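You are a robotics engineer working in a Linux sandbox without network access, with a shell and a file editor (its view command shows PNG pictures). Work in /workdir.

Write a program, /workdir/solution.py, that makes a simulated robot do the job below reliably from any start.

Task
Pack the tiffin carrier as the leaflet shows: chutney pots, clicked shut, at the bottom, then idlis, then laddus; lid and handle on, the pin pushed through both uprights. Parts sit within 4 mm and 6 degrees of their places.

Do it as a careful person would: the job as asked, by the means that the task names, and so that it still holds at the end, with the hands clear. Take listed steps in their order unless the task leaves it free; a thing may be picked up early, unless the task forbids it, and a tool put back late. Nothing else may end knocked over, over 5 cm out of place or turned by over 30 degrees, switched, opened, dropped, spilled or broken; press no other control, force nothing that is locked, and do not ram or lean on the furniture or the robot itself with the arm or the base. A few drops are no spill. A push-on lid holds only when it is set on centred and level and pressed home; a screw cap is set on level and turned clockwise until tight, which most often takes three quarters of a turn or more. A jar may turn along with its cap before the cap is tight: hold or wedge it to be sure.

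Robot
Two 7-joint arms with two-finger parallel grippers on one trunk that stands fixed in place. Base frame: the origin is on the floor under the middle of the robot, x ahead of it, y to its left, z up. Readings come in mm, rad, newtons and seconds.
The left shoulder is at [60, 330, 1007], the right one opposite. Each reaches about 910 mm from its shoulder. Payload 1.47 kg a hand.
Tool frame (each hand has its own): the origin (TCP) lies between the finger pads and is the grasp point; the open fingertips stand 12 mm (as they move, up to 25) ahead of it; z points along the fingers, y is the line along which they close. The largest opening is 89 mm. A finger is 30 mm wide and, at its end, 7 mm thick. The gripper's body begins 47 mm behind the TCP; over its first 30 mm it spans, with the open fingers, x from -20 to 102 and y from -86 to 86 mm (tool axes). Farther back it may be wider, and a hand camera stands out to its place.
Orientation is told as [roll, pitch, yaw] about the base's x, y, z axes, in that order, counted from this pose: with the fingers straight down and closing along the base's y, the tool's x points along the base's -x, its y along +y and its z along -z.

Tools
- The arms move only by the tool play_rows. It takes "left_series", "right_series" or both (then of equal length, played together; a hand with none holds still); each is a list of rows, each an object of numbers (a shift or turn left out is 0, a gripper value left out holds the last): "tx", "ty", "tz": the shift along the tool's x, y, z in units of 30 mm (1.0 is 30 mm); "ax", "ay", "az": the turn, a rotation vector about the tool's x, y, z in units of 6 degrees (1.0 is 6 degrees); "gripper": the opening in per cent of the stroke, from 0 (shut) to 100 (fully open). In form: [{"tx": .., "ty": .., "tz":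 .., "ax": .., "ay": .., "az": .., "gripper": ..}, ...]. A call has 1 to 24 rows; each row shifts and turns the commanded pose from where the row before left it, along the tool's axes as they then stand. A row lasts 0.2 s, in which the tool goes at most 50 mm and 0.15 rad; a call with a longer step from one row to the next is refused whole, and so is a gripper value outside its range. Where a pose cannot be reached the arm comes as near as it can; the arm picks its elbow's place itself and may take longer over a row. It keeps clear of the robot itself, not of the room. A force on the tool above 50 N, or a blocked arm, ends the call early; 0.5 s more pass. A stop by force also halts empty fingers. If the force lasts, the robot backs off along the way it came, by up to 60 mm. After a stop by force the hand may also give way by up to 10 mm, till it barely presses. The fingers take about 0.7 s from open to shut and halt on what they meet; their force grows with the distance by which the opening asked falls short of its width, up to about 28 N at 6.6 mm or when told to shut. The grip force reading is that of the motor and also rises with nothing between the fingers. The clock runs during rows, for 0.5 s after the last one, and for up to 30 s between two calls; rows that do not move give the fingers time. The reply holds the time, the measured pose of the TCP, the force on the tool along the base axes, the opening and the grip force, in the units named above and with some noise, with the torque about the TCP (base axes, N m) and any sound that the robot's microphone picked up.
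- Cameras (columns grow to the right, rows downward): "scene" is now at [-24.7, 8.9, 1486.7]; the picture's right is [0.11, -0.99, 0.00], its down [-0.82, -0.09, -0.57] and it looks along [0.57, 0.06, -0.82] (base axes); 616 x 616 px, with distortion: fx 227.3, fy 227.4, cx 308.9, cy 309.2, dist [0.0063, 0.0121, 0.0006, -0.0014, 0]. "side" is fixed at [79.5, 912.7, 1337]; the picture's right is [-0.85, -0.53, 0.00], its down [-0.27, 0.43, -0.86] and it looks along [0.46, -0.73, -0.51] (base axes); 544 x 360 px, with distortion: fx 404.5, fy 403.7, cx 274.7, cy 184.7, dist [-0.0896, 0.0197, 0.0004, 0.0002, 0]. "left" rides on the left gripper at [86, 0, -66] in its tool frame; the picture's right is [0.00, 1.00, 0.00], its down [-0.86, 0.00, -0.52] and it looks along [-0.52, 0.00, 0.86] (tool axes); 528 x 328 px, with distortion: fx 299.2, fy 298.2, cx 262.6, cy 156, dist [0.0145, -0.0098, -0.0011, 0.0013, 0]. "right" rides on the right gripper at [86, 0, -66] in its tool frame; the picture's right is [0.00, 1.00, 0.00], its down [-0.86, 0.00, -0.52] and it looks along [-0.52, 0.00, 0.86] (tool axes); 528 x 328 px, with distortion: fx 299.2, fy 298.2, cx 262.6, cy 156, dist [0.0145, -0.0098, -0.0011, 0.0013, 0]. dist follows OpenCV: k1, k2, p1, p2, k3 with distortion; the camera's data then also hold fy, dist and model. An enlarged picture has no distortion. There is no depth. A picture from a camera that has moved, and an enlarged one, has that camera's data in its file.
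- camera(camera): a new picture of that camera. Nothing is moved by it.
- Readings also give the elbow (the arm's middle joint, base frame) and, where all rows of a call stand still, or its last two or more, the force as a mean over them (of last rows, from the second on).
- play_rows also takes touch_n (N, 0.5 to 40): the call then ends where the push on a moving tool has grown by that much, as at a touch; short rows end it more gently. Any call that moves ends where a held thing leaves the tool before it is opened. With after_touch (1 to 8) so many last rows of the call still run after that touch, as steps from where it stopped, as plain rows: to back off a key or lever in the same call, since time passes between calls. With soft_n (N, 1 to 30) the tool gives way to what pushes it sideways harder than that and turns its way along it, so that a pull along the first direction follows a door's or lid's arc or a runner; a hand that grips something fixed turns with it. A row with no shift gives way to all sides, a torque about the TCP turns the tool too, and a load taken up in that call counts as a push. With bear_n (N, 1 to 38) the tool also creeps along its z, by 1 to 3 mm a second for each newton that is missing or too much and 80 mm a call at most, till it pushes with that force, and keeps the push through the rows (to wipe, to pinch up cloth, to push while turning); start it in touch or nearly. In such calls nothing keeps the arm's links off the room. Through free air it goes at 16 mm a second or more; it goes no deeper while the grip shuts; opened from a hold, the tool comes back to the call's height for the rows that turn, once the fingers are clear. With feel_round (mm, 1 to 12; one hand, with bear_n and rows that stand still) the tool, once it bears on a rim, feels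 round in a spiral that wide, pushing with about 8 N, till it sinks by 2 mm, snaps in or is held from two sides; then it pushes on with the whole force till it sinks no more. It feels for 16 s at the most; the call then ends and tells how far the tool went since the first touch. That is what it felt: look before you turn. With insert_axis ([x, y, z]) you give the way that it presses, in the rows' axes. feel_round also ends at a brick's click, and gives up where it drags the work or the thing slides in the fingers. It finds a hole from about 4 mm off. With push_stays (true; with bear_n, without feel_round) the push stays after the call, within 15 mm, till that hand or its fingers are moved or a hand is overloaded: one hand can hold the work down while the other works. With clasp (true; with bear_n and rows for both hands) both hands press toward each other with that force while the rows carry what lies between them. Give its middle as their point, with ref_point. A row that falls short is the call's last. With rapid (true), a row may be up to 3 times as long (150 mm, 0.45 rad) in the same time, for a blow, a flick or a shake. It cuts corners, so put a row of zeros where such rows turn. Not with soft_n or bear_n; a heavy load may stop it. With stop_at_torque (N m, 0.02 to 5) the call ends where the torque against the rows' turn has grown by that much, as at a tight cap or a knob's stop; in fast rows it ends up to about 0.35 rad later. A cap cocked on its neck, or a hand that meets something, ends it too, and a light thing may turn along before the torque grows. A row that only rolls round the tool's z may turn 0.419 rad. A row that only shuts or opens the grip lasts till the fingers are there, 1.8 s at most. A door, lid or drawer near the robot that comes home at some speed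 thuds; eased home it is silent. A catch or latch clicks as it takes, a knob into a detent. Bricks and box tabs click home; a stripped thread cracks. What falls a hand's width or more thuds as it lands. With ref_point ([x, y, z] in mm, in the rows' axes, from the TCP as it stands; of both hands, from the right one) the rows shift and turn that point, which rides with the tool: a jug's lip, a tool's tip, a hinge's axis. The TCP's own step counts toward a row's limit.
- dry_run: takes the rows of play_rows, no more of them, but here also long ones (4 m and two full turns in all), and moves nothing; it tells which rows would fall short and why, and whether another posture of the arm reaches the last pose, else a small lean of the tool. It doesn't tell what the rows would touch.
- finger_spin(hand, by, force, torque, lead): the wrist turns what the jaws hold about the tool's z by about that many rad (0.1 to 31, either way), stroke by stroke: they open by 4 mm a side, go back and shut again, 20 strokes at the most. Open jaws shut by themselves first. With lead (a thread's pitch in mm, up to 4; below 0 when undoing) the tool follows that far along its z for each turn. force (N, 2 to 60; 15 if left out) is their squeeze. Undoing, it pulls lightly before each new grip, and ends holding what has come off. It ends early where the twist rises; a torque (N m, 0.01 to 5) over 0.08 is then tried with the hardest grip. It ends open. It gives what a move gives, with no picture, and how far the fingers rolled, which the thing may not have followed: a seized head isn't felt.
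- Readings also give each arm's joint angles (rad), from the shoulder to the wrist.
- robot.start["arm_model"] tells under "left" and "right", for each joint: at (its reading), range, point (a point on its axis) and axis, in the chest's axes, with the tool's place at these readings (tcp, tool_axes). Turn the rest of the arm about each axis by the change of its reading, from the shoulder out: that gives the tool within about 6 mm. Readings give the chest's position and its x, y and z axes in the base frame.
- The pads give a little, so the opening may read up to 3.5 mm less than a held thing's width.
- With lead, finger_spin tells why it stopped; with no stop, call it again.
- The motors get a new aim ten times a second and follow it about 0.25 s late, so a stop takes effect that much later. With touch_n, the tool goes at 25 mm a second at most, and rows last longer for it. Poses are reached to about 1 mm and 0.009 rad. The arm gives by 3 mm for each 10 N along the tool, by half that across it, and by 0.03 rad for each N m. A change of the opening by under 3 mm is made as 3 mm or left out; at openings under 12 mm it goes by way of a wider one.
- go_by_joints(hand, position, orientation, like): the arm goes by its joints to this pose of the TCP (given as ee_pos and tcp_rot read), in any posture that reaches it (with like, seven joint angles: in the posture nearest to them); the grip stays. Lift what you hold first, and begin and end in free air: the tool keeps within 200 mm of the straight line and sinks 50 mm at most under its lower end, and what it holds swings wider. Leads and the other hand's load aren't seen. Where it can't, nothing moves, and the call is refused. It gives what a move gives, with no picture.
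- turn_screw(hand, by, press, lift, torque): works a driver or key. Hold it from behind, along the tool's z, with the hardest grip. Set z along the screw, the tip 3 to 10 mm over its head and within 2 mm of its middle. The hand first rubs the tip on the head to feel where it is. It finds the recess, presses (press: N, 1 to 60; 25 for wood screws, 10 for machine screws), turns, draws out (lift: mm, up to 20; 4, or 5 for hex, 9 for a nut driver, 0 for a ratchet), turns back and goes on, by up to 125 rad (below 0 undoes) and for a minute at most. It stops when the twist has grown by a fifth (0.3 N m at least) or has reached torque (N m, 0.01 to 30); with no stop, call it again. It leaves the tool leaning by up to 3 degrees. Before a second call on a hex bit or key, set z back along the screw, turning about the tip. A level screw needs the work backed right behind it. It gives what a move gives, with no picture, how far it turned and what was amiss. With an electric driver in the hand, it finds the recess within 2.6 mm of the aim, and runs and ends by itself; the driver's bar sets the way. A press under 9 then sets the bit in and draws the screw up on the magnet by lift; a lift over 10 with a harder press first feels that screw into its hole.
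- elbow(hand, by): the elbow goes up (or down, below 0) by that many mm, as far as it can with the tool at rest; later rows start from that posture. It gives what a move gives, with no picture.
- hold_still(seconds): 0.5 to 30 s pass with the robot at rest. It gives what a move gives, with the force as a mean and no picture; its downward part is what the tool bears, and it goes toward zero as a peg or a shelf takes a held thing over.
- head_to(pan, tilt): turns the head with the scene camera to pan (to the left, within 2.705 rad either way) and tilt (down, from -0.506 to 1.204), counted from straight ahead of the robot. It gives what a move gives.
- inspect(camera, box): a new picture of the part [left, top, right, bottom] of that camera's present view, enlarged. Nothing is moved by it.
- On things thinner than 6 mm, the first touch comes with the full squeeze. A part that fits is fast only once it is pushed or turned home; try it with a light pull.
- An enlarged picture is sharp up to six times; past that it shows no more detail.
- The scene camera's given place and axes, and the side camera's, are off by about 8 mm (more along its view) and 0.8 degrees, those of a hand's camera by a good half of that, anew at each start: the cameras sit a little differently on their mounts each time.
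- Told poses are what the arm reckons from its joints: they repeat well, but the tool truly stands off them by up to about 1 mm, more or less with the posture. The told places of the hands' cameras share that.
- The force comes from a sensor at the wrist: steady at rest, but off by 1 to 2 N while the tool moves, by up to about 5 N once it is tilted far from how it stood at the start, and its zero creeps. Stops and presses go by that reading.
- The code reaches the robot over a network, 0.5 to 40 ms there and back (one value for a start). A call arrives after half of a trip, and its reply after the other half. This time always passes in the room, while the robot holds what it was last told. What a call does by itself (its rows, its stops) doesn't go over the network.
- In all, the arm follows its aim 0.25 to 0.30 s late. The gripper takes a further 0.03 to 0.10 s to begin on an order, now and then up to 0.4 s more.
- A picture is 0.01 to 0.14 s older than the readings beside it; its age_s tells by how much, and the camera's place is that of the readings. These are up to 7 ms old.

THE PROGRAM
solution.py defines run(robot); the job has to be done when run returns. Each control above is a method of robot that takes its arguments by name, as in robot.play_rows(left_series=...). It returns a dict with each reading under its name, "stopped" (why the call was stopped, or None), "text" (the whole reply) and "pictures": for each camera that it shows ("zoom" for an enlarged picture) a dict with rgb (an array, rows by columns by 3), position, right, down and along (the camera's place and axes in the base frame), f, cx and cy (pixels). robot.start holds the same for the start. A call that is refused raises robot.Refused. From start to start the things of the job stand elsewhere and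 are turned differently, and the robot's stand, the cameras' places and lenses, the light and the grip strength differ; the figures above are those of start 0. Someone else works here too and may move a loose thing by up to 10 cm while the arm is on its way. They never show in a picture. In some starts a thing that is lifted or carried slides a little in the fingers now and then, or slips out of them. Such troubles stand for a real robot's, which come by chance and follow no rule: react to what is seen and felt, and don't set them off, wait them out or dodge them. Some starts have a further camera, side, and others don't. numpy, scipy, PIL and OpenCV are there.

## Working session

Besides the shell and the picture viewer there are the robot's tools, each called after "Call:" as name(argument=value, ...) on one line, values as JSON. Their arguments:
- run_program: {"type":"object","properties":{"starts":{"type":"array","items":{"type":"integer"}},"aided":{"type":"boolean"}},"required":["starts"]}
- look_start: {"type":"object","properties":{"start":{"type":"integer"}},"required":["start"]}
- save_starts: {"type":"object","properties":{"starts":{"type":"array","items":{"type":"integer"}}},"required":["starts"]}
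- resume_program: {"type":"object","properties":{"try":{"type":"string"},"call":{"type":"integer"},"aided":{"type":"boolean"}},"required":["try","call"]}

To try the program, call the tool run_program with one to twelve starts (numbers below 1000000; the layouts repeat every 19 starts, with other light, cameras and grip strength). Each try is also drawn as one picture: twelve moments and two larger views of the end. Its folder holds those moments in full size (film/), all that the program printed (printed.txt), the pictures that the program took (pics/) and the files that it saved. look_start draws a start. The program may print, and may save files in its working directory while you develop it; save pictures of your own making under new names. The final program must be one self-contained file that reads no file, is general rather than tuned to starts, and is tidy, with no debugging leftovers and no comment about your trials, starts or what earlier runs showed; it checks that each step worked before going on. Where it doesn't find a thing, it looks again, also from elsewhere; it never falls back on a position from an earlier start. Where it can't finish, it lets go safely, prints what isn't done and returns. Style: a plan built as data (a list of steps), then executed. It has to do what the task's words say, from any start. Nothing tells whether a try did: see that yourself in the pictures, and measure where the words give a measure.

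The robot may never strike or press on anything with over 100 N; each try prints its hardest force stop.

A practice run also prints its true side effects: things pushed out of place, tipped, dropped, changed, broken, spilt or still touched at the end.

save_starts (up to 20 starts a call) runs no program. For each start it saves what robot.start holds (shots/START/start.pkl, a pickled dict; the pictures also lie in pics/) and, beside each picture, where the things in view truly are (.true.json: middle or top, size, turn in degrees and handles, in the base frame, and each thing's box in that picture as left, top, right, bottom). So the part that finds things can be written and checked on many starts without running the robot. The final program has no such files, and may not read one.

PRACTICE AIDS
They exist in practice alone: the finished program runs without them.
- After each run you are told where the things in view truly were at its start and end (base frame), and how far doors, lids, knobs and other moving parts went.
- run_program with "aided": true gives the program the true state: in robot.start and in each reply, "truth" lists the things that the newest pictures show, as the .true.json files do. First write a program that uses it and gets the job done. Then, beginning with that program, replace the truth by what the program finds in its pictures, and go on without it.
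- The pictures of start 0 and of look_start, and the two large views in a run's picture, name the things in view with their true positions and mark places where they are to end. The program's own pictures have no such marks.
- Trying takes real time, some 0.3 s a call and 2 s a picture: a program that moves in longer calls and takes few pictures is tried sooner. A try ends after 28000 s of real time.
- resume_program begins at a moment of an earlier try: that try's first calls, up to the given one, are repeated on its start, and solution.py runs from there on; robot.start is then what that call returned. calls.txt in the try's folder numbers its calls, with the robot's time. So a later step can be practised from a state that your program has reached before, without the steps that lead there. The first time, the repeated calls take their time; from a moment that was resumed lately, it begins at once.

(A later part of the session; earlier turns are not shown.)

```bash
cd /workdir; cat src/c_sight.py
```

```text
# ---------------------------------------------------------------- pictures

def sample(image, spots):
    """The image's values at these pixels, interpolated; 0 outside of it."""
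    flat = np.asarray(spots, np.float32).reshape(-1, 2)
    rows = -(-len(flat) // 1024)
    padded = np.resize(flat, (rows, 1024, 2))
    values = cv2.remap(image, padded[..., 0], padded[..., 1], cv2.INTER_LINEAR)
    return values.reshape(rows * 1024, -1)[:len(flat)].reshape(spots.shape[:-1] + image.shape[2:])


def edge_tensor(rgb, sigma):
    """Per pixel, how the colour changes along x, along both and along y, in units of the picture's grain."""
    smooth = cv2.GaussianBlur(np.log(rgb + 12.0), (0, 0), sigma)
    dx, dy = cv2.Sobel(smooth, -1, 1, 0), cv2.Sobel(smooth, -1, 0, 1)
    tensor = np.dstack([(a * b).sum(-1) for a, b in ((dx, dx), (dx, dy), (dy, dy))])
    energy = (tensor[..., 0] + tensor[..., 2])[rgb.max(-1) > 0]
    return tensor / np.float32(max(np.median(energy), 0.004 / sigma ** 2))


def chroma(rgb):
    """Logarithms of red against green, of blue against green, and of green."""
    light = np.log(cv2.GaussianBlur(rgb, (0, 0), 1.0) + 4.0)
    return np.dstack([light[..., 0] - light[..., 1], light[..., 2] - light[..., 1], light[..., 1]])


def table_colour(pictures):
    """The commonest greenish colour in these pictures: the table's, as their camera shows it."""
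    colours = np.vstack([chroma(rgb)[::3, ::3].reshape(-1, 3) for rgb in pictures])
    colours = colours[(colours[:, 0] < -0.02) & (np.abs(colours[:, 1] + 0.2) < 0.3) & (colours[:, 2] > 3.3)]
    counts, *edges = np.histogram2d(colours[:, 0], colours[:, 1], 100, [[-0.8, 0.2]] * 2)
    peak = np.unravel_index(cv2.GaussianBlur(counts, (0, 0), 2.0).argmax(), counts.shape)
    middle = [edge[index] for edge, index in zip(edges, peak)]
    return np.median(colours[np.linalg.norm(colours[:, :2] - middle, axis=1) < 0.08], 0)


COLOURS = {                                    # tests on the chroma, counted from the table's
    "table": lambda r, b, g: (np.abs(r) < 0.095) & (np.abs(b) < 0.13) & (g > -1.2),
    "cap": lambda r, b, g: (r > 0.75) & (b > -0.2),
    "laddu": lambda r, b, g: (r > 0.36) & (b < -0.4),
    "pot": lambda r, b, g: (r < 0.07) & (b + r < -0.17) & (b < -0.1),
    "tray": lambda r, b, g: (b > 0.25) & (b - r > 0.25),
    "pale": lambda r, b, g: (np.abs(r - 0.24) < 0.15) & (np.abs(b - 0.1) < 0.2) & (g > -0.6),
    "black": lambda r, b, g: ((np.abs(r - 0.2) < 0.15) & (np.abs(b - 0.14) < 0.18)) * np.clip(-2.0 * g, 0, 1),
}


class View:
    """An undistorted picture with its camera's pose (x right, y down, z along)."""

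    def __init__(self, picture, mounting=None, table=None):
        u, _, v = np.linalg.svd(np.array([picture["right"], picture["down"], picture["along"]], float).T)
        self.told = Pose(picture["position"], u @ v)
        self.camera = self.told * mounting if mounting else self.told
        self.f, self.centre = picture["f"], np.array([picture["cx"], picture["cy"]])
        self.rgb = np.asarray(picture["rgb"], np.float32)
        self.table, self.tool, self.opening = table, None, None
        self.clear = np.zeros(self.rgb.shape[:2], np.uint8)
        self.clear[3:-3, 3:-3] = 1
        self.tensors = {}

    def pixels(self, points):
        local = (np.asarray(points, float) - self.camera.p) @ self.camera.R
        return self.centre + self.f * local[..., :2] / np.maximum(local[..., 2:], 1.0)

    def grain(self, place):
        """How many mm a pixel covers at that place."""
        return max((place - self.camera.p) @ self.camera.R[:, 2], 30.0) / self.f

    def on_plane(self, pixels, z):
        """Where the rays through these pixels meet the level plane at height z."""
        flat = (np.asarray(pixels, float) - self.centre) / self.f
        rays = np.concatenate([flat, np.ones_like(flat[..., :1])], -1) @ self.camera.R.T
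        return self.camera.p + rays * (z - self.camera.p[2]) / rays[..., 2:]

    def from_above(self, chart, z, image=None):
        """The picture redrawn on a chart, true for what lies at height z; black where unseen."""
        image = self.rgb if image is None else image.astype(np.float32)
        fineness = chart.scale / self.grain(chart.place(np.array(chart.shape[::-1]) / 2, z))
        image = cv2.GaussianBlur(image, (0, 0), 0.4 * fineness) if fineness > 1.3 else image
        return sample(image, self.pixels(chart.grid(z)))

    def tints(self):
        """The chroma counted from the table's, and the brightness from that of the table nearby."""
        r, b, g = np.moveaxis(chroma(self.rgb) - self.table, -1, 0)
        bare = np.float32(COLOURS["table"](r, b, g))
        light, share = (cv2.blur(cv2.blur(layer, (91, 91)), (61, 61)) for layer in (g * bare, bare))
        return r, b, g - light / (share + 0.005)

    def coloured(self, name):
        return np.float32(COLOURS[name](*self.tints)) * self.clear

    def hide(self, solids, margin=1.0):
        """Leaves out what these convex solids cover, and a margin round them."""
        for cloud in solids:
            hull = cv2.convexHull(np.clip(self.pixels(cloud), -5000, 5000).astype(np.int32))
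            cv2.fillConvexPoly(self.clear, hull, 0)
            cv2.polylines(self.clear, [hull], True, 0, 1 + int(2 * margin / self.grain(cloud.mean(0))))

    def without(self, solids, margin=1.0):
        """A copy of the view in which these solids are left out."""
        twin = copy.copy(self)
        twin.clear = self.clear.copy()
        twin.hide(solids, margin)
        return twin

    def confine(self, cloud):
        """Leaves out all that lies round these points."""
        hull = cv2.convexHull(np.clip(self.pixels(cloud), -5000, 5000).astype(np.int32))
        self.clear &= cv2.fillConvexPoly(np.zeros_like(self.clear), hull, 1)

    def shows(self, points):
        return sample(self.clear, self.pixels(points)) > 0

    def contrast(self, spots, normals, sigma):
        """How strongly an edge runs through these pixels, across these directions."""
        if sigma not in self.tensors:
            self.tensors[sigma] = edge_tensor(self.rgb, sigma)
        xx, xy, yy = np.moveaxis(sample(self.tensors[sigma], spots), -1, 0)
        across = np.maximum(xx * normals[..., 0] ** 2 + 2 * xy * normals.prod(-1) + yy * normals[..., 1] ** 2, 0)
        along = np.maximum(xx + yy - across, 0)
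        return np.maximum(np.sqrt(across) - 0.8 * np.sqrt(along), 0)

    def trace(self, points, directions):
        """Pixels of outline samples, and the unit normals there."""
        spots = self.pixels(points)
        ahead = self.pixels(points + 0.05 * directions) - spots + 1e-9
        return spots, unit(ahead[..., ::-1] * [1, -1])


class Chart:
    """A grid over the table: columns run along x, rows along y."""

    def __init__(self, low, high, scale):
        self.low, self.scale = np.array(low[:2], float), scale
        self.shape = tuple(np.ceil((np.array(high[:2]) - self.low) / scale).astype(int)[::-1])

    @staticmethod
    def around(place, radius, scale):
        return Chart(np.array(place[:2]) - radius, np.array(place[:2]) + radius, scale)

    def place(self, cell, z):
        flat = self.low + self.scale * np.asarray(cell, float)
        return np.concatenate([flat, np.full_like(flat[..., :1], z)], -1)

    def grid(self, z):
        return self.place(np.dstack(np.meshgrid(np.arange(self.shape[1]), np.arange(self.shape[0]))), z)


def disc_kernel(radius):
    size = 2 * int(round(radius)) + 1
    return cv2.getStructuringElement(cv2.MORPH_ELLIPSE, (size, size))


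# ---------------------------------------------------------------- fitting outlines

ON_TABLE = (20, 20, 0, 0, 0, 10)               # how freely a fit may shift (mm) and turn (degrees)
UNTURNED = (20, 20, 0, 0, 0, 0)


def search(view, outline, poses, shifts=((0, 0, 0),), step=1.5):
    """Of these poses, each shifted in all these ways, the one at which an outline lies on the most edges."""
    sigma = min((1.0, 1.6, 2.5, 4.0, 6.5), key=lambda s: abs(s - 0.55 * step / view.grain(poses[0].p)))
    shifts, best = np.array(shifts, float), (-1.0, poses[0])
    for start in poses:
        samples = outline(start.inverse()(view.camera.p))
        samples = samples[::1 + len(samples) // 200]
        points = start(samples[:, :3])
        spots = view.pixels(points + shifts[:, None])
        normals = view.trace(points, samples[:, 3:6] @ start.R.T)[1]
        found = np.where(sample(view.clear, spots) > 0, np.tanh(view.contrast(spots, normals, sigma) / 3.0), 0.15)
        scores = found @ samples[:, 6] / (samples[:, 6].sum() + 1e-6)
        if scores.max() > best[0]:
            best = (scores.max(), start.shifted(shifts[scores.argmax()]))
    return best[1]


def spun(pose, turn, step=2.0):
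    """The pose turned about its own z, by up to that much either way."""
    return [Pose(pose.p, pose.R @ turned(yaw)) for yaw in step * np.arange(-(turn // step), turn // step + 1)]


def square(reach, step, axes=((1, 0, 0), (0, 1, 0))):
    """Shifts that cover a square, or as many dimensions as there are axes."""
    ticks = step * np.arange(-round(reach / step), round(reach / step) + 1)
    return np.array(list(itertools.product(ticks, repeat=len(axes)))) @ np.array(axes, float)


def nearest_edges(view, samples, pose, reach):
    """For each outline sample: its pixel, its normal, how far off the edge lies, and how clear that edge is."""
    spots, normals = view.trace(pose(samples[:, :3]), samples[:, 3:6] @ pose.R.T)
    offsets = np.arange(-np.ceil(reach) - 0.5, np.ceil(reach) + 0.6, 0.5)
    profile = view.contrast(spots[:, None] + offsets[:, None] * normals[:, None], normals[:, None], 1.0)
    before, here, after = profile[:, :-2], profile[:, 1:-1], profile[:, 2:]
    peaks = np.where((here > before) & (here >= after), np.tanh(here / 3.0) ** 2, 0.0)
    pick = (np.arange(len(spots)), (peaks * (1 + 0.1 * np.log1p(here)) / (1 + (offsets[1:-1] / reach) ** 2 * 2)).argmax(1))
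    fine = 0.25 * (before[pick] - after[pick]) / np.minimum(before[pick] - 2 * here[pick] + after[pick], -1e-6)
    return spots, normals, offsets[1:-1][pick[1]] + np.clip(fine, -0.25, 0.25), peaks[pick]


def fit(views, outline, pose, freedom, reach=2.5, leeway=0.6, pivot=None):
    """Draws an outline onto the nearest edges in these views. Freedom is told in the axes of the pivot, or the pose.

    Returns the pose, the share of the outline in view that lies on edges, and the share that is in view.
    """
    free, pivot = np.flatnonzero(freedom), pivot or pose
    from_pivot = pivot.inverse() * pose
    spread, values = np.array(freedom, float)[free], np.zeros(len(free))

    def moved(change):
        full = np.zeros(6)
        full[free] = change
        return pivot * Pose(full[:3], Rotation.from_rotvec(full[3:], degrees=True).as_matrix()) * from_pivot

    for span in (reach, reach, reach / 2, leeway, leeway, leeway):
        now, tally = moved(values), np.zeros(3)
        probes = [moved(values + 0.05 * axis) for axis in np.eye(len(free))]
        normal_matrix, pull = np.diag(spread ** -2.0), -values / spread ** 2
        for view in views:
            samples = outline(now.inverse()(view.camera.p))
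            tally[2] += samples[:, 6].sum()
            samples = samples[view.shows(now(samples[:, :3]))]
            if len(samples) == 0:
                continue
            grain = view.grain(now(samples[:, :3]).mean(0))
            width = max(span / grain, 1.0)
            spots, normals, offsets, clarity = nearest_edges(view, samples, now, 1.5 * width)
            slopes = np.column_stack([np.sum((view.pixels(p(samples[:, :3])) - spots) * normals, 1) / 0.05 for p in probes])
            weights = samples[:, 6] * clarity / (1 + (1.5 * offsets / width) ** 2) * grain ** 2 / 1.5
            normal_matrix += slopes.T @ (weights[:, None] * slopes)
            pull += slopes.T @ (weights * offsets)
            tally[:2] += [samples[:, 6] @ (clarity * (np.abs(offsets) <= max(width, 1.4))), samples[:, 6].sum()]
        values = values + np.linalg.solve(normal_matrix, pull)
    return moved(values), tally[0] / (tally[1] + 1e-6), tally[1] / (tally[2] + 1e-6)


# ---------------------------------------------------------------- calibration

def speckle(view, chart, z):
    """The table's fine texture from above, and where it is seen."""
    seen = (view.from_above(chart, z, view.coloured("table")) > 0.5).astype(np.uint8)
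    seen = cv2.erode(cv2.morphologyEx(seen, cv2.MORPH_CLOSE, disc_kernel(1)), disc_kernel(3)).astype(np.float32)
    light = np.log(view.from_above(chart, z).sum(-1) + 3.0) * seen

    def mean(sigma):
        return cv2.GaussianBlur(light, (0, 0), sigma) / (cv2.GaussianBlur(seen, (0, 0), sigma) + 1e-3)

    return np.clip(mean(0.9) - mean(4.0), -0.05, 0.05) * seen, seen


def same_spots(first, second, reach, half=22):
    """Pairs of chart cells at which two speckle images show the same patch."""
    pairs, edge = [], half + reach
    for row, column in itertools.product(*(range(edge, n - edge, 32) for n in first[0].shape)):
        patch = np.s_[row - half:row + half + 1, column - half:column + half + 1]
        if min(first[1][patch].mean(), second[1][patch].mean()) < 0.9:
            continue
        surround = second[0][row - edge:row + edge + 1, column - edge:column + edge + 1]
        match = cv2.matchTemplate(surround, first[0][patch], cv2.TM_CCOEFF_NORMED)
        _, best, _, (u, v) = cv2.minMaxLoc(match)
        if best > 0.35 and 0 < min(u, v) and max(u, v) < 2 * reach:
            below = np.array([match[v, u - 1], match[v - 1, u]])
            above = np.array([match[v, u + 1], match[v + 1, u]])
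            peak = np.array([u, v]) + 0.5 * (below - above) / (below - 2 * best + above)
            pairs.append([[column, row], peak - reach + [column, row]])
    return np.array(pairs, float).reshape(-1, 2, 2)


def fingertips_seen(view, first_time):
    """The point between the fingertips, in the axes of the camera that shows them."""
    outline, pose = finger_outline(view.opening), view.tool
    if first_time:
        pose = search(view, outline, [pose], square(12, 1.5, view.camera.R.T))
    pose, support, _ = fit([view], outline, pose, (20, 20, 20, 0, 0, 0), reach=1.5, leeway=0.3)
    if support < 0.5:
        raise Trouble("a hand camera does not show its fingers clearly")
    return view.camera.inverse()(pose([0, 0, tip_ahead(view.opening)]))


def align(pairs, target, apply, guess, spread, reach, radius=260.0):
    """Finds the values for which the pairs of views agree on the table round target.

    apply(values) sets the views' cameras accordingly and returns the table's height.
    """
    def misfit(values):
        z = apply(values)
        gaps = [(a.on_plane(here, z) - b.on_plane(there, z))[:, :2].ravel() for a, b, here, there in links]
        return np.concatenate(gaps + [values / spread])

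    chart, height, links = Chart.around(target, radius, 1.15), apply(guess), []
    textures = {view: speckle(view, chart, height) for view in set(itertools.chain(*pairs))}
    for a, b in pairs:
        spots = chart.place(same_spots(textures[a], textures[b], reach), height)
        if len(spots) > 3:
            links.append((a, b, a.pixels(spots[:, 0]), b.pixels(spots[:, 1])))
    if len(links) < 4:
        raise Trouble("too little of the table was seen to calibrate a camera")
    for scale in (6.0, 2.0, 0.7):
        guess = least_squares(misfit, guess, loss="cauchy", f_scale=scale).x
    if np.median(np.abs(misfit(guess))) > 1.0:
        raise Trouble("the views of the table do not agree")
    return guess


def calibrate_hand(views, fingers, target):
    """How a hand camera sits on its mount, and the table's height.

    The view of the fingers fixes the camera's place; views of one spot from several sides fix its turn.
    """
    def apply(values):
        turn = Rotation.from_rotvec(values[:3] / 300.0).as_matrix()
        for view in [*views, fingers]:
            view.camera = view.told * Pose(truly - turn @ seen, turn)
        return target[2] + values[3]

    truly, found = fingers.told.inverse()(fingers.tool([0, 0, tip_ahead(fingers.opening)])), np.zeros(4)
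    for reach in (20, 4):
        seen = fingertips_seen(fingers, first_time=reach > 4)
        found = align(list(itertools.combinations(views, 2)), target, apply, found, 10.0, reach)
        height = apply(found)
    return fingers.told.inverse() * fingers.camera, height


def calibrate_head(tiles, views, target):
    """How the head camera sits on its mount, from what it shares with calibrated views."""
    def apply(values):
        for tile in tiles:
            tile.camera = tile.told * Pose(values[:3], Rotation.from_rotvec(values[3:] / 600.0).as_matrix())
        return target[2]

    found = np.zeros(6)
    for reach in (36, 4):
        found = align(list(itertools.product(tiles, views)), target, apply, found, 8.0, reach, 520.0)
    apply(found)
    return tiles[0].told.inverse() * tiles[0].camera
```

```bash
cd /workdir; cat src/d_scan.py src/f_plan.py
```

```text
# ---------------------------------------------------------------- finding things

@dataclass(eq=False)
class Thing:
    kind: str
    pose: Pose
    packed: bool = False                       # it is part of the carrier
    shut: bool = False                         # a pot whose cap has clicked

    @property
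    def solids(self):
        return [self.pose(cloud) for cloud in SOLIDS[self.kind]]

    @property
    def footprint(self):
        return cv2.convexHull(np.vstack(self.solids)[:, :2].astype(np.float32))

    def gap_to(self, place):
        """How far a place lies outside of the thing, seen from above."""
        return -cv2.pointPolygonTest(self.footprint, (float(place[0]), float(place[1])), True)


@dataclass(frozen=True)
class Sign:
    """The patch of colour that gives a kind of thing away."""
    colour: str
    half_size: tuple                           # a radius, or half a length and half a width
    height: float
    count: int = 1                             # how many such things there are
    yaws: tuple = (0,)                         # how the patch may be turned
    doubt: tuple = (8.0, 0.0)                  # how far off (mm, degrees) the patch may tell the pose
    origin: tuple = (0, 0, 0)                  # the thing's origin, from the table under the patch
    sure: float = 0.5                          # the share of its outline that has to lie on edges


SIGNS = {
    "leaflet": Sign("pale", (16, LEAFLET[1]), 0, yaws=tuple(range(-30, 31, 3)), doubt=(10, 4), origin=(-16, 0, 0), sure=0.4),
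    "tray": Sign("tray", TRAY[:2], TRAY[2], yaws=tuple(range(0, 180, 6)), doubt=(8, 4), sure=0.2),
    "tin": Sign("pale", (56,), TIN_HEIGHT, 3, doubt=(12, 90)),
    "lid": Sign("pale", (58,), 6, doubt=(12, 0), sure=0.55),
    "frame": Sign("pale", (60,), FRAME_FLOOR, doubt=(12, 90), sure=0.55),
    "cap": Sign("cap", (25,), 5, 3),
    "laddu": Sign("laddu", (19,), 21, 3, origin=(0, 0, TRAY_FLOOR)),
    "pot": Sign("pot", (20,), POT_HEIGHT, 3, doubt=(5, 0), sure=0.25),
    "idli": Sign("pale", (24,), 16, 3, origin=(0, 0, TRAY_FLOOR), sure=0.65),
    "handle": Sign("black", (30, 10), BAR_HEIGHT, yaws=tuple(range(0, 180, 10)), doubt=(21, 12), sure=0.45),
    "pin": Sign("black", (9,), 16, doubt=(9, 180), origin=(0, 0, 16), sure=0.5),
}


def colour_chart(views, chart, colour, z):
    """Where that colour lies at height z, and where any of the views sees."""
    seen = np.array([view.from_above(chart, z, view.clear) for view in views])
    found = np.array([view.from_above(chart, z, view.coloured(colour)) for view in views])
    return found.sum(0) / (seen.sum(0) + 1e-3) * seen.max(0), seen.max(0)


def table_top(views, z):
    """The corners of the table's top, as far as the views show it."""
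    chart = Chart([100, -900], [1000, 900], 4.0)
    green = (colour_chart(views, chart, "table", z)[0] > 0.5).astype(np.uint8)
    patches = cv2.findContours(cv2.morphologyEx(green, cv2.MORPH_OPEN, disc_kernel(2)),
                               cv2.RETR_EXTERNAL, cv2.CHAIN_APPROX_NONE)[0]
    if not patches:
        raise Trouble("the table is not in sight")
    hull = cv2.convexHull(max(patches, key=cv2.contourArea))
    return chart.place(hull[:, 0], z)


def patches(views, sign, top, most):
    """Poses over the table at which a patch of the sign's colour and shape shows, the best first."""
    chart, z = Chart(top.min(0) - 40, top.max(0) + 40, 2.0 if min(sign.half_size) < 15 else 3.0), top[0, 2]
    found, seen = colour_chart(views, chart, sign.colour, z + sign.height)
    ticks = chart.scale * np.arange(-(n := int(np.linalg.norm(sign.half_size) / chart.scale) + 5), n + 1)
    cells, scores = np.dstack(np.meshgrid(ticks, ticks)), []
    for yaw in sign.yaws:
        flat = np.abs(cells @ turned(yaw)[:2, :2])
        outside = (np.linalg.norm(flat, axis=-1, keepdims=True) if len(sign.half_size) == 1 else flat) - sign.half_size
        inner, outer = (cv2.filter2D(found, -1, kernel) / np.maximum(cv2.filter2D(seen, -1, kernel), 0.6 * kernel.sum())
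                        for kernel in (np.float32(outside.max(-1) < 0), np.float32(np.abs(outside.max(-1) - 7) < 5)))
        scores.append(inner - 0.7 * outer)
    over_table = cv2.fillConvexPoly(np.zeros(chart.shape, np.uint8), np.int32((top[:, :2] - chart.low) / chart.scale), 1)
    away_from_ends = cv2.erode(over_table, np.ones((1 + 2 * int(sign.height / chart.scale), 1)))
    best, poses = np.max(scores, 0) * away_from_ends, []
    while len(poses) < most and best.max() > 0.2:
        row, column = np.unravel_index(best.argmax(), best.shape)
        yaw = sign.yaws[np.argmax([score[row, column] for score in scores])]
        poses.append(standing(chart.place([column, row], z), yaw) * Pose(sign.origin))
        cv2.circle(best, (int(column), int(row)), int(1.3 * max(sign.half_size) / chart.scale), 0, -1)
    return poses


def best_view(views, points):
    return max(views, key=lambda view: view.shows(points).mean() / view.grain(points.mean(0)) ** 0.2)


def colour_share(views, kind, pose):
    """How much of the thing's telling patch has its colour, as far as it is in view."""
    sign = SIGNS[kind]
    spots = pose(0.6 * square(1.0, 0.25) * [sign.half_size[0], sign.half_size[-1], 0] + sign.height * UP - sign.origin)
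    coloured = sum(sample(view.coloured(sign.colour), view.pixels(spots)).sum() for view in views)
    return (coloured + 1) / (sum(view.shows(spots).sum() for view in views) + 1)


def centre(views, outline, pose, reach):
    """Fits a round outline that lies within reach of that pose, at its height."""
    view, step = best_view(views, pose(outline(1e4 * UP)[:, :3])), float(np.clip(reach / 5, 1.5, 3.0))
    shifts = square(reach, step)
    pose = search(view, outline, [pose], shifts[np.linalg.norm(shifts, axis=1) < reach + 4.0], step)
    pose = search(view, outline, [pose], square(step, step / 3), step / 3)
    return fit(views, outline, pose, UNTURNED, step / 1.5)


def locate(views, kind, pose, reach, turn):
    """Measures a thing that lies within reach (mm) and turn (degrees) of that pose; also returns how sure that is."""
    outline, view = OUTLINES[kind], best_view(views, pose(np.vstack(SOLIDS[kind])[::10]))
    step = float(np.clip(reach / 5, 1.5, 3.0))
    if kind in ROUND:
        pose, support, share = centre(views, outline, pose, reach)
    elif kind in TWO_PARTS:
        pose, support, _ = centre(views, TWO_PARTS[kind][0], pose, reach)
        if support < 0.4:
            return pose, 0.0
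        pose, support, share = fit(views, outline, search(view, TWO_PARTS[kind][1], spun(pose, turn)), ON_TABLE, 1.5)
    else:
        pose, support, share = fit(views, outline, search(view, outline, spun(pose, turn), square(reach, step), step), ON_TABLE)
    return pose, support * min(1.0, 4 * share * len(views), 4 * colour_share(views, kind, pose))


def in_fingers(view, kind, pose, pivot):
    """Measures a held thing, which may have slid or have turned about the pivot's y; also returns how sure that is."""
    outline, freedom = OUTLINES[kind], np.array([3, 1, 3, 1, 8, 1]) * (1, 1, 1, kind == "tin", 1, kind not in ROUND)
    pitches = [pivot * Pose([0, 0, 0], turned(pitch=pitch)) * pivot.inverse() * pose for pitch in range(-24, 25, 4)]
    far = search(view, outline, pitches, square(9.0, 1.5, [pivot.R[:, 0], UP]))
    unmoved, near, far = (fit([view], outline, start, free, 1.5, 0.4, pivot) for start, free in (
        (pose, freedom * (1, 1, 0, 1, kind not in SMALL, 1)), (pose, freedom), (far, freedom)))
    moved = far if far[1] > near[1] + 0.05 else near
    slight = (moved[0] * pose.inverse())(pivot.p)[2] > pivot.p[2] - 2.0 and moved[0].angle_to(pose) < 3.0
    found, support, _ = unmoved if slight or moved[1] < unmoved[1] + (0.06 if kind in SMALL else 0.15) else moved
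    return found, support * min(1.0, 4 * colour_share([view], kind, found))


def scan(views, top, wanted, known=()):
    """The things that the views show over top, besides the known ones; wanted tells how many of each kind."""
    def vacant(pose):
        return all(other.gap_to(pose.p) > 0 for other in [*known, *things]
                   if other.kind != "tray" and (other.kind != "tin" or kind not in SMALL))

    things = []
    for kind, count in wanted.items():
        sign = SIGNS[kind]
        guesses = patches(views, sign, top, count + (5 if sign.colour in ("pale", "black") else 1)) if count else []
        found = [locate(views, kind, guess, *sign.doubt) for guess in guesses if vacant(guess)]
        for pose, sureness in sorted(found, key=lambda candidate: -candidate[1]):
            if sureness > sign.sure and count and vacant(pose):
                things.append(Thing(kind, pose))
                count -= 1
                for view in views if kind == "leaflet" else ():
                    view.hide(things[-1].solids, 3.0)
    return things
# ---------------------------------------------------------------- planning grasps

LIFT = 55.0                                    # every grasp is entered and left by this much of straight way
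EASY_REACH = 620.0                             # from a shoulder, seen from above
CARRIER_YAW = -90.0                            # the pin then goes in from the right
ALL_ROUND = tuple(range(0, 360, 15))


@dataclass(frozen=True)
class Grip:
    """How a kind of thing is held."""
    width: float
    height: float                              # of the grasp point, over the thing's origin
    tips: float                                # how far the fingertips reach past the grasp point
    stations: tuple = ((0, 0, 0),)             # x and y of the grasp point, and the tool's yaw
    spins: tuple = ALL_ROUND                   # turns that leave the thing as it was
    leans: tuple = (0, -4, 4, -8, 8, -12, 12, -16, 16, -22, 22)
    rolls: tuple = (0,)
    shifts: tuple = (0,)                       # of the fingers along their own width
    ground: float = -99.0                      # the fingertips' corners stay above this height
    room: float = 16.0                         # the fingers come down this much wider than the thing
    release: float = 16.0                      # and let go this much wider

    def holds(self):
        """The ways to hold the thing, as the tool's pose in the thing's frame."""
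        for (x, y, yaw), lean, roll, shift in itertools.product(self.stations, self.leans, self.rolls, self.shifts):
            hold = tool_pose([x, y, self.height], yaw, lean, roll) * Pose([shift, 0, self.tips - tip_ahead(self.width)])
            lowest = hold([[-15, 0, tip_ahead(self.width)], [15, 0, tip_ahead(self.width)]])[:, 2].min()
            yield hold.raised(max(0.0, self.ground - lowest))


FACETS = 90.0 + 11.25 * np.arange(-2.5, 3)     # a tin's wall is made of flat strips; the fingers take one by its middle
RIM_STATIONS = tuple((*(56.2 * heading(azimuth))[:2], azimuth + side) for azimuth in FACETS for side in (-90, 90))
GRIPS = {
    "frame": Grip(3, 162, 14, ((UPRIGHT, 0, 90), (UPRIGHT, 0, -90)), (0, 180), (0, -10, 10, -20, 20), room=26),
    "tin": Grip(5.2, 36, 12, RIM_STATIONS, (0, 180), (0, -10, 10, -20, 20), room=22),
    "pot": Grip(44, 22, 8, shifts=(-3, 3), release=4),
    "cap": Grip(49.5, 4, 3, shifts=(-3, 3), ground=0.8, room=14, release=3.6),
    "idli": Grip(48, 13, 7, spins=tuple(range(0, 360, 36)), shifts=(-2.5, 2.5), ground=4, room=9, release=4),
    "laddu": Grip(38, 17, 7, spins=tuple(range(0, 360, 36)), shifts=(-4, 4), room=10, release=4),
    "lid": Grip(48, 15, 3.5, leans=(0, -6, 6, -12, 12), ground=10),
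    "handle": Grip(18, BAR_HEIGHT, 15, spins=(0, 180), leans=(0, -10, 10), rolls=(0, -10, 10, -20, 20), room=20),
    "pin": Grip(16, 0, 13, ((-5, 0, 180),), (0,), (0, -10, 10, -20, 20), (0, -10, 10, -20, 20), ground=-14, room=18, release=12),
}


@dataclass
class Move:
    """One thing's way from where it is to a place."""
    arm: Arm
    thing: Thing
    grasp: Pose                                # the tool in the thing's frame
    opening: float                             # of the fingers as they come down on it
    spin: Pose                                 # the thing in the frame of its place
    cost: float


def clearance(tool, boxes, cloud):
    """How far the points stay from these boxes of the tool frame; below 0 some lie inside."""
    local = np.float32(tool.R.T @ (cloud - tool.p).T)
    local = local[:, np.all((local.T > boxes[:, 0].min(0) - 20) & (local.T < boxes[:, 1].max(0) + 20), 1)]
    if local.size == 0:
        return 20.0
    middles, halves = np.float32(boxes.mean(1)).T, np.float32(boxes[:, 1] - boxes[:, 0]).T / 2
    outside = np.abs(local[:, None] - middles[..., None]) - halves[..., None]
    deepest = float(outside.max(0).min())
    return deepest if deepest < 0 else float(np.sqrt(np.sum(np.maximum(outside, 0) ** 2, 0).min()))


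@functools.lru_cache(maxsize=32)
def hand_boxes(opening):
    return np.vstack([finger_boxes(opening), BODY_BOXES])


def cruising(world, tool, load=None):
    """The tool's pose raised till the fingers, and a load given in the tool frame, pass over everything."""
    points = block([-16, -40, 0], [16, 40, 25], 100) if load is None else np.vstack([load, [0, 0, 25]])
    return tool.raised(world.skyline + 13.0 - tool(points)[:, 2].min())


def off_wall(world, arm, tool):
    """The tool's pose, swung about the shoulder till the arm has room to turn without its elbow meeting the wall."""
    swings = [tool] + [arm.swung(tool, UP, angle) for angle in range(3, 46, 3)]
    return next((pose for pose in swings if world.from_wall(pose.p) > 380.0 or pose.p[2] > world.z + WALL_HEIGHT), swings[-1])


def reaches(world, arm, tool):
    """How easily an arm reaches a pose with its wrist clear of the wall: below 0 it does not."""
    return min(arm.slack(tool), 2 * (world.from_wall(tool([0, 0, -WRIST_BACK])) - WRIST_BULGE - 10.0))


def crowding(tool, boxes, obstacles, give=0.0):
    """How tight it is for the hand among the obstacles, of which those without a margin may give way by so much."""
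    cost = 0.0
    for cloud, margin in obstacles:
        gap = clearance(tool, boxes, cloud) - margin
        if gap < (0.0 if margin else -give):
            return np.inf
        cost += max(0.0, 8.0 / (gap + 2.0) - 0.5) if gap > 0 else 3.5 - 3.0 * gap
    return cost


def straining(world, arm, tool, load, obstacles):
    """How hard it is for an arm to come down to a tool pose with that load; infinite where it cannot."""
    slack = min(reaches(world, arm, tool), arm.slack(tool.raised(LIFT)))
    if slack < 3.0:
        return np.inf
    high, cost = cruising(world, tool, load), 40.0 / (slack + 5.0)
    inward = arm.within_reach(high).p - high.p
    if not inward.any():
        return cost
    boxes = np.vstack([hand_boxes(60.0), [[load.min(0), load.max(0)]]])
    return cost + 0.02 * np.linalg.norm(inward) + crowding(tool.raised(LIFT + 10).shifted(inward), boxes, obstacles)


def plan_move(world, arms, thing, place):
    """The least awkward way to bring a thing to a place in one grasp, or None."""
    def cheapest(pose, turns, opening, obstacles, give, budget):
        """For each arm, the cost and the turn of the best way to hold the thing at that pose."""
        choice, boxes = {arm: (budget[arm], None) for arm in arms if budget[arm] > 0}, hand_boxes(opening)
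        for turn in (standing([0, 0, 0], angle) for angle in turns if choice):
            tool = pose * turn * hold
            tight = crowding(tool, boxes, obstacles, give)
            for arm in (arm for arm in choice if tight < choice[arm][0]):
                cost = tight + straining(world, arm, tool, load, obstacles)
                choice[arm] = (cost, turn) if cost < choice[arm][0] else choice[arm]
        return {arm: found for arm, found in choice.items() if found[1]}

    grip, best = GRIPS[thing.kind], None
    at_pick, at_place = world.obstacles(thing.pose.p, thing), world.obstacles(place.p, thing)
    if thing.kind in INWARD and world.frame.gap_to(place.p) < 0:
        at_place.append((np.vstack(world.frame.solids[1:]) - world.inward(thing.kind, place), 1.0))
    spins = ALL_ROUND if thing.kind in ROUND else grip.spins
    opening = grip.width + (grip.release if thing.packed else grip.room)
    arms = [arm for arm in arms if max(apart(pose.p, arm.shoulder) for pose in (thing.pose, place)) < 860.0]
    for hold in grip.holds():
        load, ceiling = hold.inverse()(np.vstack(SOLIDS[thing.kind])[::5]), best.cost if best else 1e3
        base = {arm: 0.08 * hold.tilt + 0.01 * max(0.0, apart(thing.pose.p, arm.shoulder) - 500.0) for arm in arms}
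        budget = {arm: ceiling - base[arm] for arm in arms}
        placing = cheapest(place, spins, grip.width + grip.release, at_place, 2.5, budget)
        budget = {arm: ceiling - base[arm] - placing[arm][0] if arm in placing else 0.0 for arm in arms}
        for arm, (picking, at) in cheapest(thing.pose, grip.spins, opening, at_pick, 0.5, budget).items():
            cost = base[arm] + placing[arm][0] + picking
            if best is None or cost < best.cost:
                best = Move(arm, thing, at * hold, opening, placing[arm][1] * at.inverse(), cost)
    return best


def free_spots(world, arms, thing):
    """Places on the table where a thing could be set down to be taken anew, the best first."""
    places = world.frame.pose.p + square(300, 20)
    room = world.room_chart([thing])(places) - np.linalg.norm(np.vstack(SOLIDS[thing.kind])[:, :2], axis=1).max()
    stretch = np.array([max(apart(place, arm.shoulder) for arm in arms) for place in places])
    costs = np.maximum(stretch - EASY_REACH, 0) + 3 * np.maximum(30 - room, 0) + 0.1 * np.linalg.norm(places - thing.pose.p, axis=1)
    return [standing(places[k], CARRIER_YAW).raised(14.0 * (thing.kind == "pin")) for k in np.argsort(costs) if room[k] > 8.0]


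def carrier_spot(world, arms):
    """Where the carrier should stand for both hands to work on it; the way there has to be free."""
    start = world.frame.pose.p
    room = world.room_chart(world.packed())
    places = start + square(200, 5)
    ways = start + np.linspace(0, 1, 25)[:, None, None] * (places - start)
    radius = 68.0 if world.packed("tin") else 64.5
    free = room(ways).min(0) >= min(radius + 4.0, room(start[None])[0] - 0.5)
    costs = sum(np.maximum(np.linalg.norm((places - arm.shoulder)[:, :2], axis=1) - EASY_REACH, 0) ** 2 / 50 for arm in arms)
    costs += np.maximum(radius + 25 - room(places), 0) ** 2 / 20 + 0.05 * np.linalg.norm(places - start, axis=1)
    costs[len(places) // 2] -= 12.0
    return standing(places[np.where(free, costs, np.inf).argmin()], CARRIER_YAW)


def plan_carry(world, arms, goal):
    """The arm, its hold on an upright, and the carrier's poses on the way to goal; or None."""
    start, grip, best = world.frame.pose, GRIPS["frame"], (np.inf, None)
    obstacles = [np.vstack(thing.solids) for thing in world.things if not thing.packed]
    for turn in (wrap(goal.yaw - start.yaw, 180), wrap(goal.yaw - start.yaw + 180, 360)):
        rows = max(np.linalg.norm(goal.p - start.p) / 10.0, abs(turn) / 4.0)
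        way = [standing(start.p + s * (goal.p - start.p), start.yaw + s * turn) for s in [0, *gently(rows)]]
        for arm, hold, spin in itertools.product(arms, grip.holds(), grip.spins):
            hold = standing([0, 0, 0], spin) * hold
            tools = [pose * hold for pose in way]
            slack = min(reaches(world, arm, tool) for tool in [*tools[::2], tools[0].raised(40), tools[-1].raised(40)])
            cost = 40.0 / (slack + 5.0) + 0.15 * hold.tilt + 0.01 * abs(turn) if slack > 3.0 else np.inf
            if cost < best[0] and min(clearance(tool, hand_boxes(30), c) for tool in tools[::3] for c in obstacles) > 8.0:
                best = (cost, (arm, hold, way))
    return best[1]


def vantages(world, arms, target, distance, yaws=range(0, 360, 20), leans=(20,)):
    """Arms and tool poses from which a hand camera sees a target; first those that are near and easy to reach."""
    found = []
    for arm, yaw, lean in itertools.product(arms, yaws, leans):
        pose = viewpoint(target, distance, yaw, lean)
        slack = reaches(world, arm, pose)
        if slack > 8.0 and cruising(world, pose).p[2] < pose.p[2]:
            way = 0.3 * np.linalg.norm(pose.p - arm.aim.p) + 0.5 * abs(arm.twist(pose) - arm.twist(arm.aim))
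            found.append((way + 1000.0 / slack, arm, pose))
    return [entry[1:] for entry in sorted(found, key=lambda entry: entry[0])]
```

```bash
cd /workdir; cat dev/harness.py; cat dev/off.py; cat dev/build.sh; cat dev/sub.py
```

```text
# ======== development only ========
import re,pickle,time,sys,os,traceback
np.set_printoptions(precision=1,suppress=True,linewidth=200)
LOG=open('log.txt','w'); VIEWS=[]; STATE={}; KIN=[]
def log(*a): print(*a,file=LOG,flush=True)
def dump(name,v):
    pickle.dump(dict(rgb=v.rgb.astype(np.uint8),C=v.camera.p,R=v.camera.R,tC=v.told.p,tR=v.told.R,f=v.f,c=v.centre,tool=(v.tool.p,v.tool.R) if v.tool is not None else None,opening=v.opening,table=v.table,clear=v.clear,fits=getattr(v,'fits',{}),world=getattr(v,'world',None),truth=getattr(v,'truth',None),args=getattr(v,'args',None)),open(name+'.pkl','wb'))
def snap(job): return [(t.kind,t.pose.p.copy(),t.pose.R.copy(),t.packed) for t in job.world.things] if job.world else None
def flush():
    os.makedirs('v',exist_ok=True)
    for v in VIEWS: dump('v/%03d'%v.n,v)
    del VIEWS[:]; pickle.dump(dict(calls=KIN,start={k:v for k,v in STATE['job'].eyes.robot.start.items() if k!='pictures'}),open('kin.pkl','wb'))
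class Spy:
    def __init__(s,r): s.r=r; s.start=r.start; s.Refused=r.Refused; s.n=0; s.truth=None; s.t=0
    def __getattr__(s,name):
        def f(**k):
            s.n+=1; r=getattr(s.r,name)(**k); s.t=r.get('t',s.t)
            if 'truth' in r: s.truth=r['truth']
            t=[l[:75] for l in r['text'].split('\n') if not l.startswith(('left_','right_','chest','head','t:','left joints','right joints','hardest press','stops so far'))]
            t=[re.sub(r'\((left|right) hand\): |the force on the tool changed by as much.*','',l) for l in t]
            h='left' if 'left_series' in k or k.get('hand')=='left' else 'right' if 'right_series' in k or k.get('hand')=='right' else None
            o={a:b for a,b in k.items() if 'series' not in a}
            if h: KIN.append(dict(n=s.n,name=name,h=h,rows=k.get(h+'_series'),q=r[h+'_joint angles'],elbow=r[h+'_elbow'],p=r[h+'_ee_pos'],rot=r[h+'_tcp_rot'],stopped=r['stopped']))
            if h: log(s.n,name[:4],h[0],len(k.get(h+'_series',[])),o or '','t',r['t'],np.array(r[h+'_ee_pos']),np.degrees(r[h+'_tcp_rot'])[::-1],'F',np.array(r[h+'_force']),'w',r[h+'_width'],r[h+'_gripper_force'],'E%d,%d,%d'%tuple(r[h+'_elbow']),t or '')
            elif name=='hold_still': log(s.n,'hold',r['left_force'],r['left_gripper_force'],r['right_force'],r['right_gripper_force'],t or '')
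            elif name!='inspect': log(s.n,name,o)
            return r
        return f
_take=Eyes.take
def take(s,camera,box=None,**k):
    v=_take(s,camera,box,**k); v.n=s.robot.n; v.fits={}; v.truth=s.robot.truth; v.world=snap(STATE['job']); VIEWS.append(v); log(v.n,'PIC',camera); return v
Eyes.take=take
_bh=Eyes.by_hand
def bh(s,arm,*a,**k):
    v=_bh(s,arm,*a,**k); log(v.n,'PIC aim',v.tool.p-arm.aim.p); return v
Eyes.by_hand=bh
_fit=fit
def versus(p,name):
    T=STATE['job'].eyes.robot.truth
    if not T: return ''
    T=T['things'] if isinstance(T,dict) else T; q=p([74.5,0,0]) if name[:3] in('pin','sha') else p.p
    t=min(T,key=lambda t:np.linalg.norm(np.array([*t['centre'][:2],t['foot_top_z'][0]])-q)); e=q-[*t['centre'][:2],t['foot_top_z'][0]]
    return f"ERR {t['name'].split()[-1]} {e} {wrap(p.yaw-t['yaw'],180):.0f} tilt {t['tilt']}" if np.linalg.norm(e)<25 else ''
def fit(views,outline,pose,freedom,reach=2.5,leeway=0.6,pivot=None):
    p,su,sh=_fit(views,outline,pose,freedom,reach,leeway,pivot); name=getattr(outline,'__name__',None) or outline.func.__name__
    if not {'scan','in_fingers'}&{f.name for f in traceback.extract_stack(limit=6)}:
        log('    fit',name[:-8] or name,p.p,'yaw %.1f tilt %.1f'%(p.yaw,p.tilt),'d',p.p-pose.p,'sup %.2f share %.2f'%(su,sh),versus(p,name))
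        for v in views:
            if hasattr(v,'fits'): v.fits[name,sys._getframe(1).f_code.co_name]=p(outline(p.inverse()(v.camera.p))[:,:3])
    return p,su,sh
_if=in_fingers
def in_fingers(view,kind,pose,pivot):
    p,su=_if(view,kind,pose,pivot); view.fits[kind+'_held','']=p(OUTLINES[kind](p.inverse()(view.camera.p))[:,:3])
    view.args=dict(kind=kind,pose=(pose.p,pose.R),pivot=(pivot.p,pivot.R),out=(p.p,p.R))
    log('    held',kind,'moved',pivot.R.T@(p.p-pose.p),'turn',np.degrees(pivot.R.T@Rotation.from_matrix(p.R@pose.R.T).as_rotvec()),'sure %.2f'%su,versus(p,kind),'WAS',versus(pose,kind)[4:]); return p,su
_ck=Job._near_seat
def ck(s,step):
    r=_ck(s,step); thing=s.placed[step]
    T=s.eyes.robot.truth; w=s.world; seat=w.seat(step)
    msg=['  CHECK' if step is STATE['step'] else '  check',step.name,'seen',seat.inverse()(thing.pose.p)]
    if T:
        T=T['things'] if isinstance(T,dict) else T; F=[t for t in T if 'frame' in t['name']]; q=thing.pose([74.5,0,0]) if step.kind=='pin' else thing.pose.p
        at=lambda t:np.array([*t['centre'][:2],t['foot_top_z'][0]]); t=min(T,key=lambda t:np.linalg.norm(at(t)-q))
        if F:
            f=standing(at(F[0]),w.frame.pose.yaw+wrap(F[0]['yaw']-w.frame.pose.yaw,180)); msg+=['TRUE',(f*step.spot).inverse()(at(t)),'yaw %.1f'%wrap(t['yaw']-f.yaw,180),'tilt',t['tilt']]
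    log(*msg,'' if r else 'FAR'); return r
Job._near_seat=ck
_feel=Arm.feel
def feel(s,*a,**k):
    r=_feel(s,*a,**k); log('    short %.1f'%r); return r
Arm.feel=feel
_pm=plan_move
def plan_move(world,arms,thing,place):
    t=time.process_time(); m=_pm(world,arms,thing,place)
    log('  plan',thing.kind,thing.pose.p,m and (m.arm.side,tool_angles(thing.pose*m.grasp),tool_angles(place*m.spin*m.grasp),round(m.cost,1)),round(time.process_time()-t,1),'s'); return m
Plan=plan_move
_co=attempt
def attempt(job,step,after_trouble):
    STATE['job']=job; STATE['step']=step; r=job.eyes.robot; k=ALL.index(step); log('=====',k,step.name,'try',job.tries[step],'call',r.n,'t',r.t,'cpu',round(time.process_time()))
    if job.world and not job.tries[step]: pickle.dump(dict(things=snap(job),shut=[t.shut for t in job.world.things],placed={ALL.index(a):job.world.things.index(b) for a,b in job.placed.items()},top=job.world.top,mounting={k:(m.p,m.R) for k,m in job.eyes.mounting.items()},tint=job.eyes.tint,head=(job.eyes.head.p,job.eyes.head.R),lenses={k:{a:(np.zeros(np.shape(b),bool) if a=='rgb' else b) for a,b in l.items()} for k,l in job.eyes.lenses.items()},call=r.n,arms=[(a.shoulder,a.sense) for a in job.arms]),open('state%02d.pkl'%k,'wb'))
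    try: return _co(job,step,after_trouble)
    finally: flush()
ALL=list(PLAN); FAULTS=(Trouble,)
_ti=Trouble.__init__
def ti(s,*a): _ti(s,*a); log('!!! TROUBLE',*a)
Trouble.__init__=ti
_run=run
def run(robot):
    robot=Spy(robot)
    if not RESUME:
        if STOP: del PLAN[STOP:]
        return _run(robot)
    job=Job(robot); d=pickle.load(open(RESUME,'rb')); k=int(RESUME[-6:-4])
    job.world=World(d['top']); job.world.things=[Thing(a,Pose(p,R),b) for a,p,R,b in d['things']]
    job.eyes.mounting={c:Pose(*m) for c,m in d['mounting'].items()}; job.eyes.tint=d['tint']; job.eyes.head=Pose(*d['head']); job.eyes.lenses=d['lenses']
    for t,b in zip(job.world.things,d.get('shut') or [t.kind=='pot' and k>8 for t in job.world.things]): t.shut=b
    job.placed={ALL[a]:job.world.things[b] for a,b in d.get('placed',{}).items()}; job.done=set(ALL[:k])
    print([s.name for s in carry_out(job,PLAN[:STOP or None])])
import sys,pickle,glob,json; sys.path.insert(0,'/workdir')
exec(''.join(open(f).read() for f in sorted(glob.glob('/workdir/src/*.py')))+open('/workdir/dev/dbg.py').read())
def load(f):
    d=pickle.load(open(f if f.endswith('.pkl') else f+'.pkl','rb')); R=d['tR']
    v=View(dict(rgb=d['rgb'],position=d['tC'],right=R[:,0],down=R[:,1],along=R[:,2],f=d['f'],cx=d['c'][0],cy=d['c'][1])); v.camera=Pose(d['C'],d['R'])
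    if d['tool'] is not None: v.tool=Pose(*d['tool']); v.opening=d['opening']
    v.table=d.get('table')
    if d.get('clear') is not None: v.clear=d['clear']
    return v
def startview(i,c):
    p=pickle.load(open(f'/workdir/shots/{i}/start.pkl','rb'))['pictures'][c]
    K=np.array([[p['f'],0,p['cx']],[0,p['fy'],p['cy']],[0,0,1]]); K2=K.copy(); K2[1,1]=p['f']
    return View(dict(p,rgb=cv2.undistort(p['rgb'],K,p['dist'],None,K2)))
def draw(v,lines,k=2,gain=1.0,col=(0,255,255)):
    im=cv2.resize(np.clip(v.rgb[:,:,::-1]*gain,0,255).astype(np.uint8),None,fx=k,fy=k,interpolation=cv2.INTER_CUBIC)
    for P in lines:
        for q in (v.pixels(np.atleast_2d(P))+.5)*k-.5:
            if abs(q).max()<1e4: cv2.circle(im,tuple(int(a) for a in (q*16).round()),10,col,-1,cv2.LINE_AA,4)
    return im
def sheet(ims,cols,out='/tmp/a.png'):
    H=max(i.shape[0] for i in ims);W=max(i.shape[1] for i in ims); M=np.zeros((-(-len(ims)//cols)*H,cols*W,3),np.uint8)
    for k,i in enumerate(ims): M[k//cols*H:k//cols*H+i.shape[0],k%cols*W:k%cols*W+i.shape[1]]=i if i.ndim==3 else i[...,None]
    cv2.imwrite(out,M)
def label(im,t):
    im=np.ascontiguousarray(im); cv2.putText(im,str(t),(3,14),0,0.5,(0,255,255),1); return im
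def gradn(v,P,Tn,sig=0.8):
    if not hasattr(v,'_g'):
        L=cv2.GaussianBlur(np.log(v.rgb+10),(0,0),sig); v._g=(cv2.Sobel(L,-1,1,0)/8,cv2.Sobel(L,-1,0,1)/8)
    a=v.pixels(P); t=v.pixels(P+Tn)-a; t/=np.linalg.norm(t,axis=-1,keepdims=True); a=a.astype(np.float32)
    gx,gy=(cv2.remap(g,a[...,0],a[...,1],cv2.INTER_LINEAR) for g in v._g)
    return np.sqrt(((gx*t[...,1:]-gy*t[...,:1])**2).mean(-1))
def rzmap(vs,c,rs,zs):
    th=np.radians(np.arange(0,360,3)); out=np.zeros((len(zs),len(rs)))
    for i,z in enumerate(zs):
        P=np.stack([c[0]+np.outer(rs,np.cos(th)),c[1]+np.outer(rs,np.sin(th)),np.full((len(rs),len(th)),z)],-1); T=np.stack([-np.sin(th),np.cos(th),0*th],-1)*.1
        out[i]=sum(np.tanh(gradn(v,P,T)/.05).mean(1) for v in vs)/len(vs)
    return out
def plane(v,O,ax,ay,w,h,k,gain=1.5,step=5):
    O,ax,ay=map(np.array,(O,ax,ay)); U,V=np.meshgrid(np.arange(w[0],w[1],1/k),np.arange(h[0],h[1],1/k))
    uv=v.pixels(O+U[...,None]*ax+V[...,None]*ay).astype(np.float32)
    im=np.clip(cv2.remap(v.rgb,uv[...,0],uv[...,1],cv2.INTER_CUBIC)[:,:,::-1]*gain,0,255).astype(np.uint8).copy()
    for a in range(int(np.ceil(w[0]/step))*step,int(w[1]),step):
        x=int((a-w[0])*k); cv2.putText(im,str(a),(x-8,im.shape[0]-3),0,.35,(0,255,255))
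        for b in range(int(np.ceil(h[0]/step))*step,int(h[1]),step): cv2.circle(im,(x,int((b-h[0])*k)),1,(0,255,255),-1)
    for b in range(int(np.ceil(h[0]/step))*step,int(h[1]),step): cv2.putText(im,str(b),(0,int((b-h[0])*k)+4),0,.35,(0,255,255))
    return im

def show(v,items,k=1,gain=1.0):
    return draw(v,[p(o(p.inverse()(v.camera.p))[::2,:3]) for o,p in items],k,gain)
SETS=sorted(glob.glob('/workdir/runs/013_*'))+['/workdir/runs/012_start22']
import os
NAMES={'frame':'frame','tin':'tin','pot':'pot','idli':'idli','laddu':'laddu','lid':'lid','handle':'handle','pin':'pin'}
def truths(things):
    out=[]
    for t in things:
        k=[n for n in NAMES if n in t['name'].split()]
        if not k: continue
        k=k[0]; c=np.array([*t['centre'][:2],t['foot_top_z'][0]],float); y=t['yaw']
        if k=='pin': y=y-90; c[2]=t['centre'][2]
        out.append((k,standing(c,y)))
    return out
def calview(d,name,side,cal):
    v=load(f'{d}/{name}'); p,R,z,col=cal[d,side]; v.camera=v.told*Pose(p,R); v.table=col; return v
def hide_fingers(v):
    v.hide([v.tool(block(*b,100)) for b in finger_boxes(v.opening)])
#!/bin/bash
# build.sh [clean | STOP [RESUME]]
cd /workdir
python3 - "$@" <<'P'
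import sys,glob
s='\n'.join(open(f).read().rstrip('\n')+'\n\n' for f in sorted(glob.glob('src/*.py'))).rstrip('\n')+'\n'
a=sys.argv[1:]
if a[:1]!=['clean']:
    s+=open('dev/harness.py').read()+f"STOP={a[0] if a else 0}; RESUME={(a[1] if len(a)>1 else None)!r}\n"
compile(s,'s','exec'); open('solution.py','w').write(s); print(s.count('\n'),'lines')
P
def sub(f,a,b):
    f='/workdir/'+(f if '/' in f else 'src/'+f); s=open(f).read(); assert s.count(a)==1,(f,s.count(a),a); open(f,'w').write(s.replace(a,b))
```

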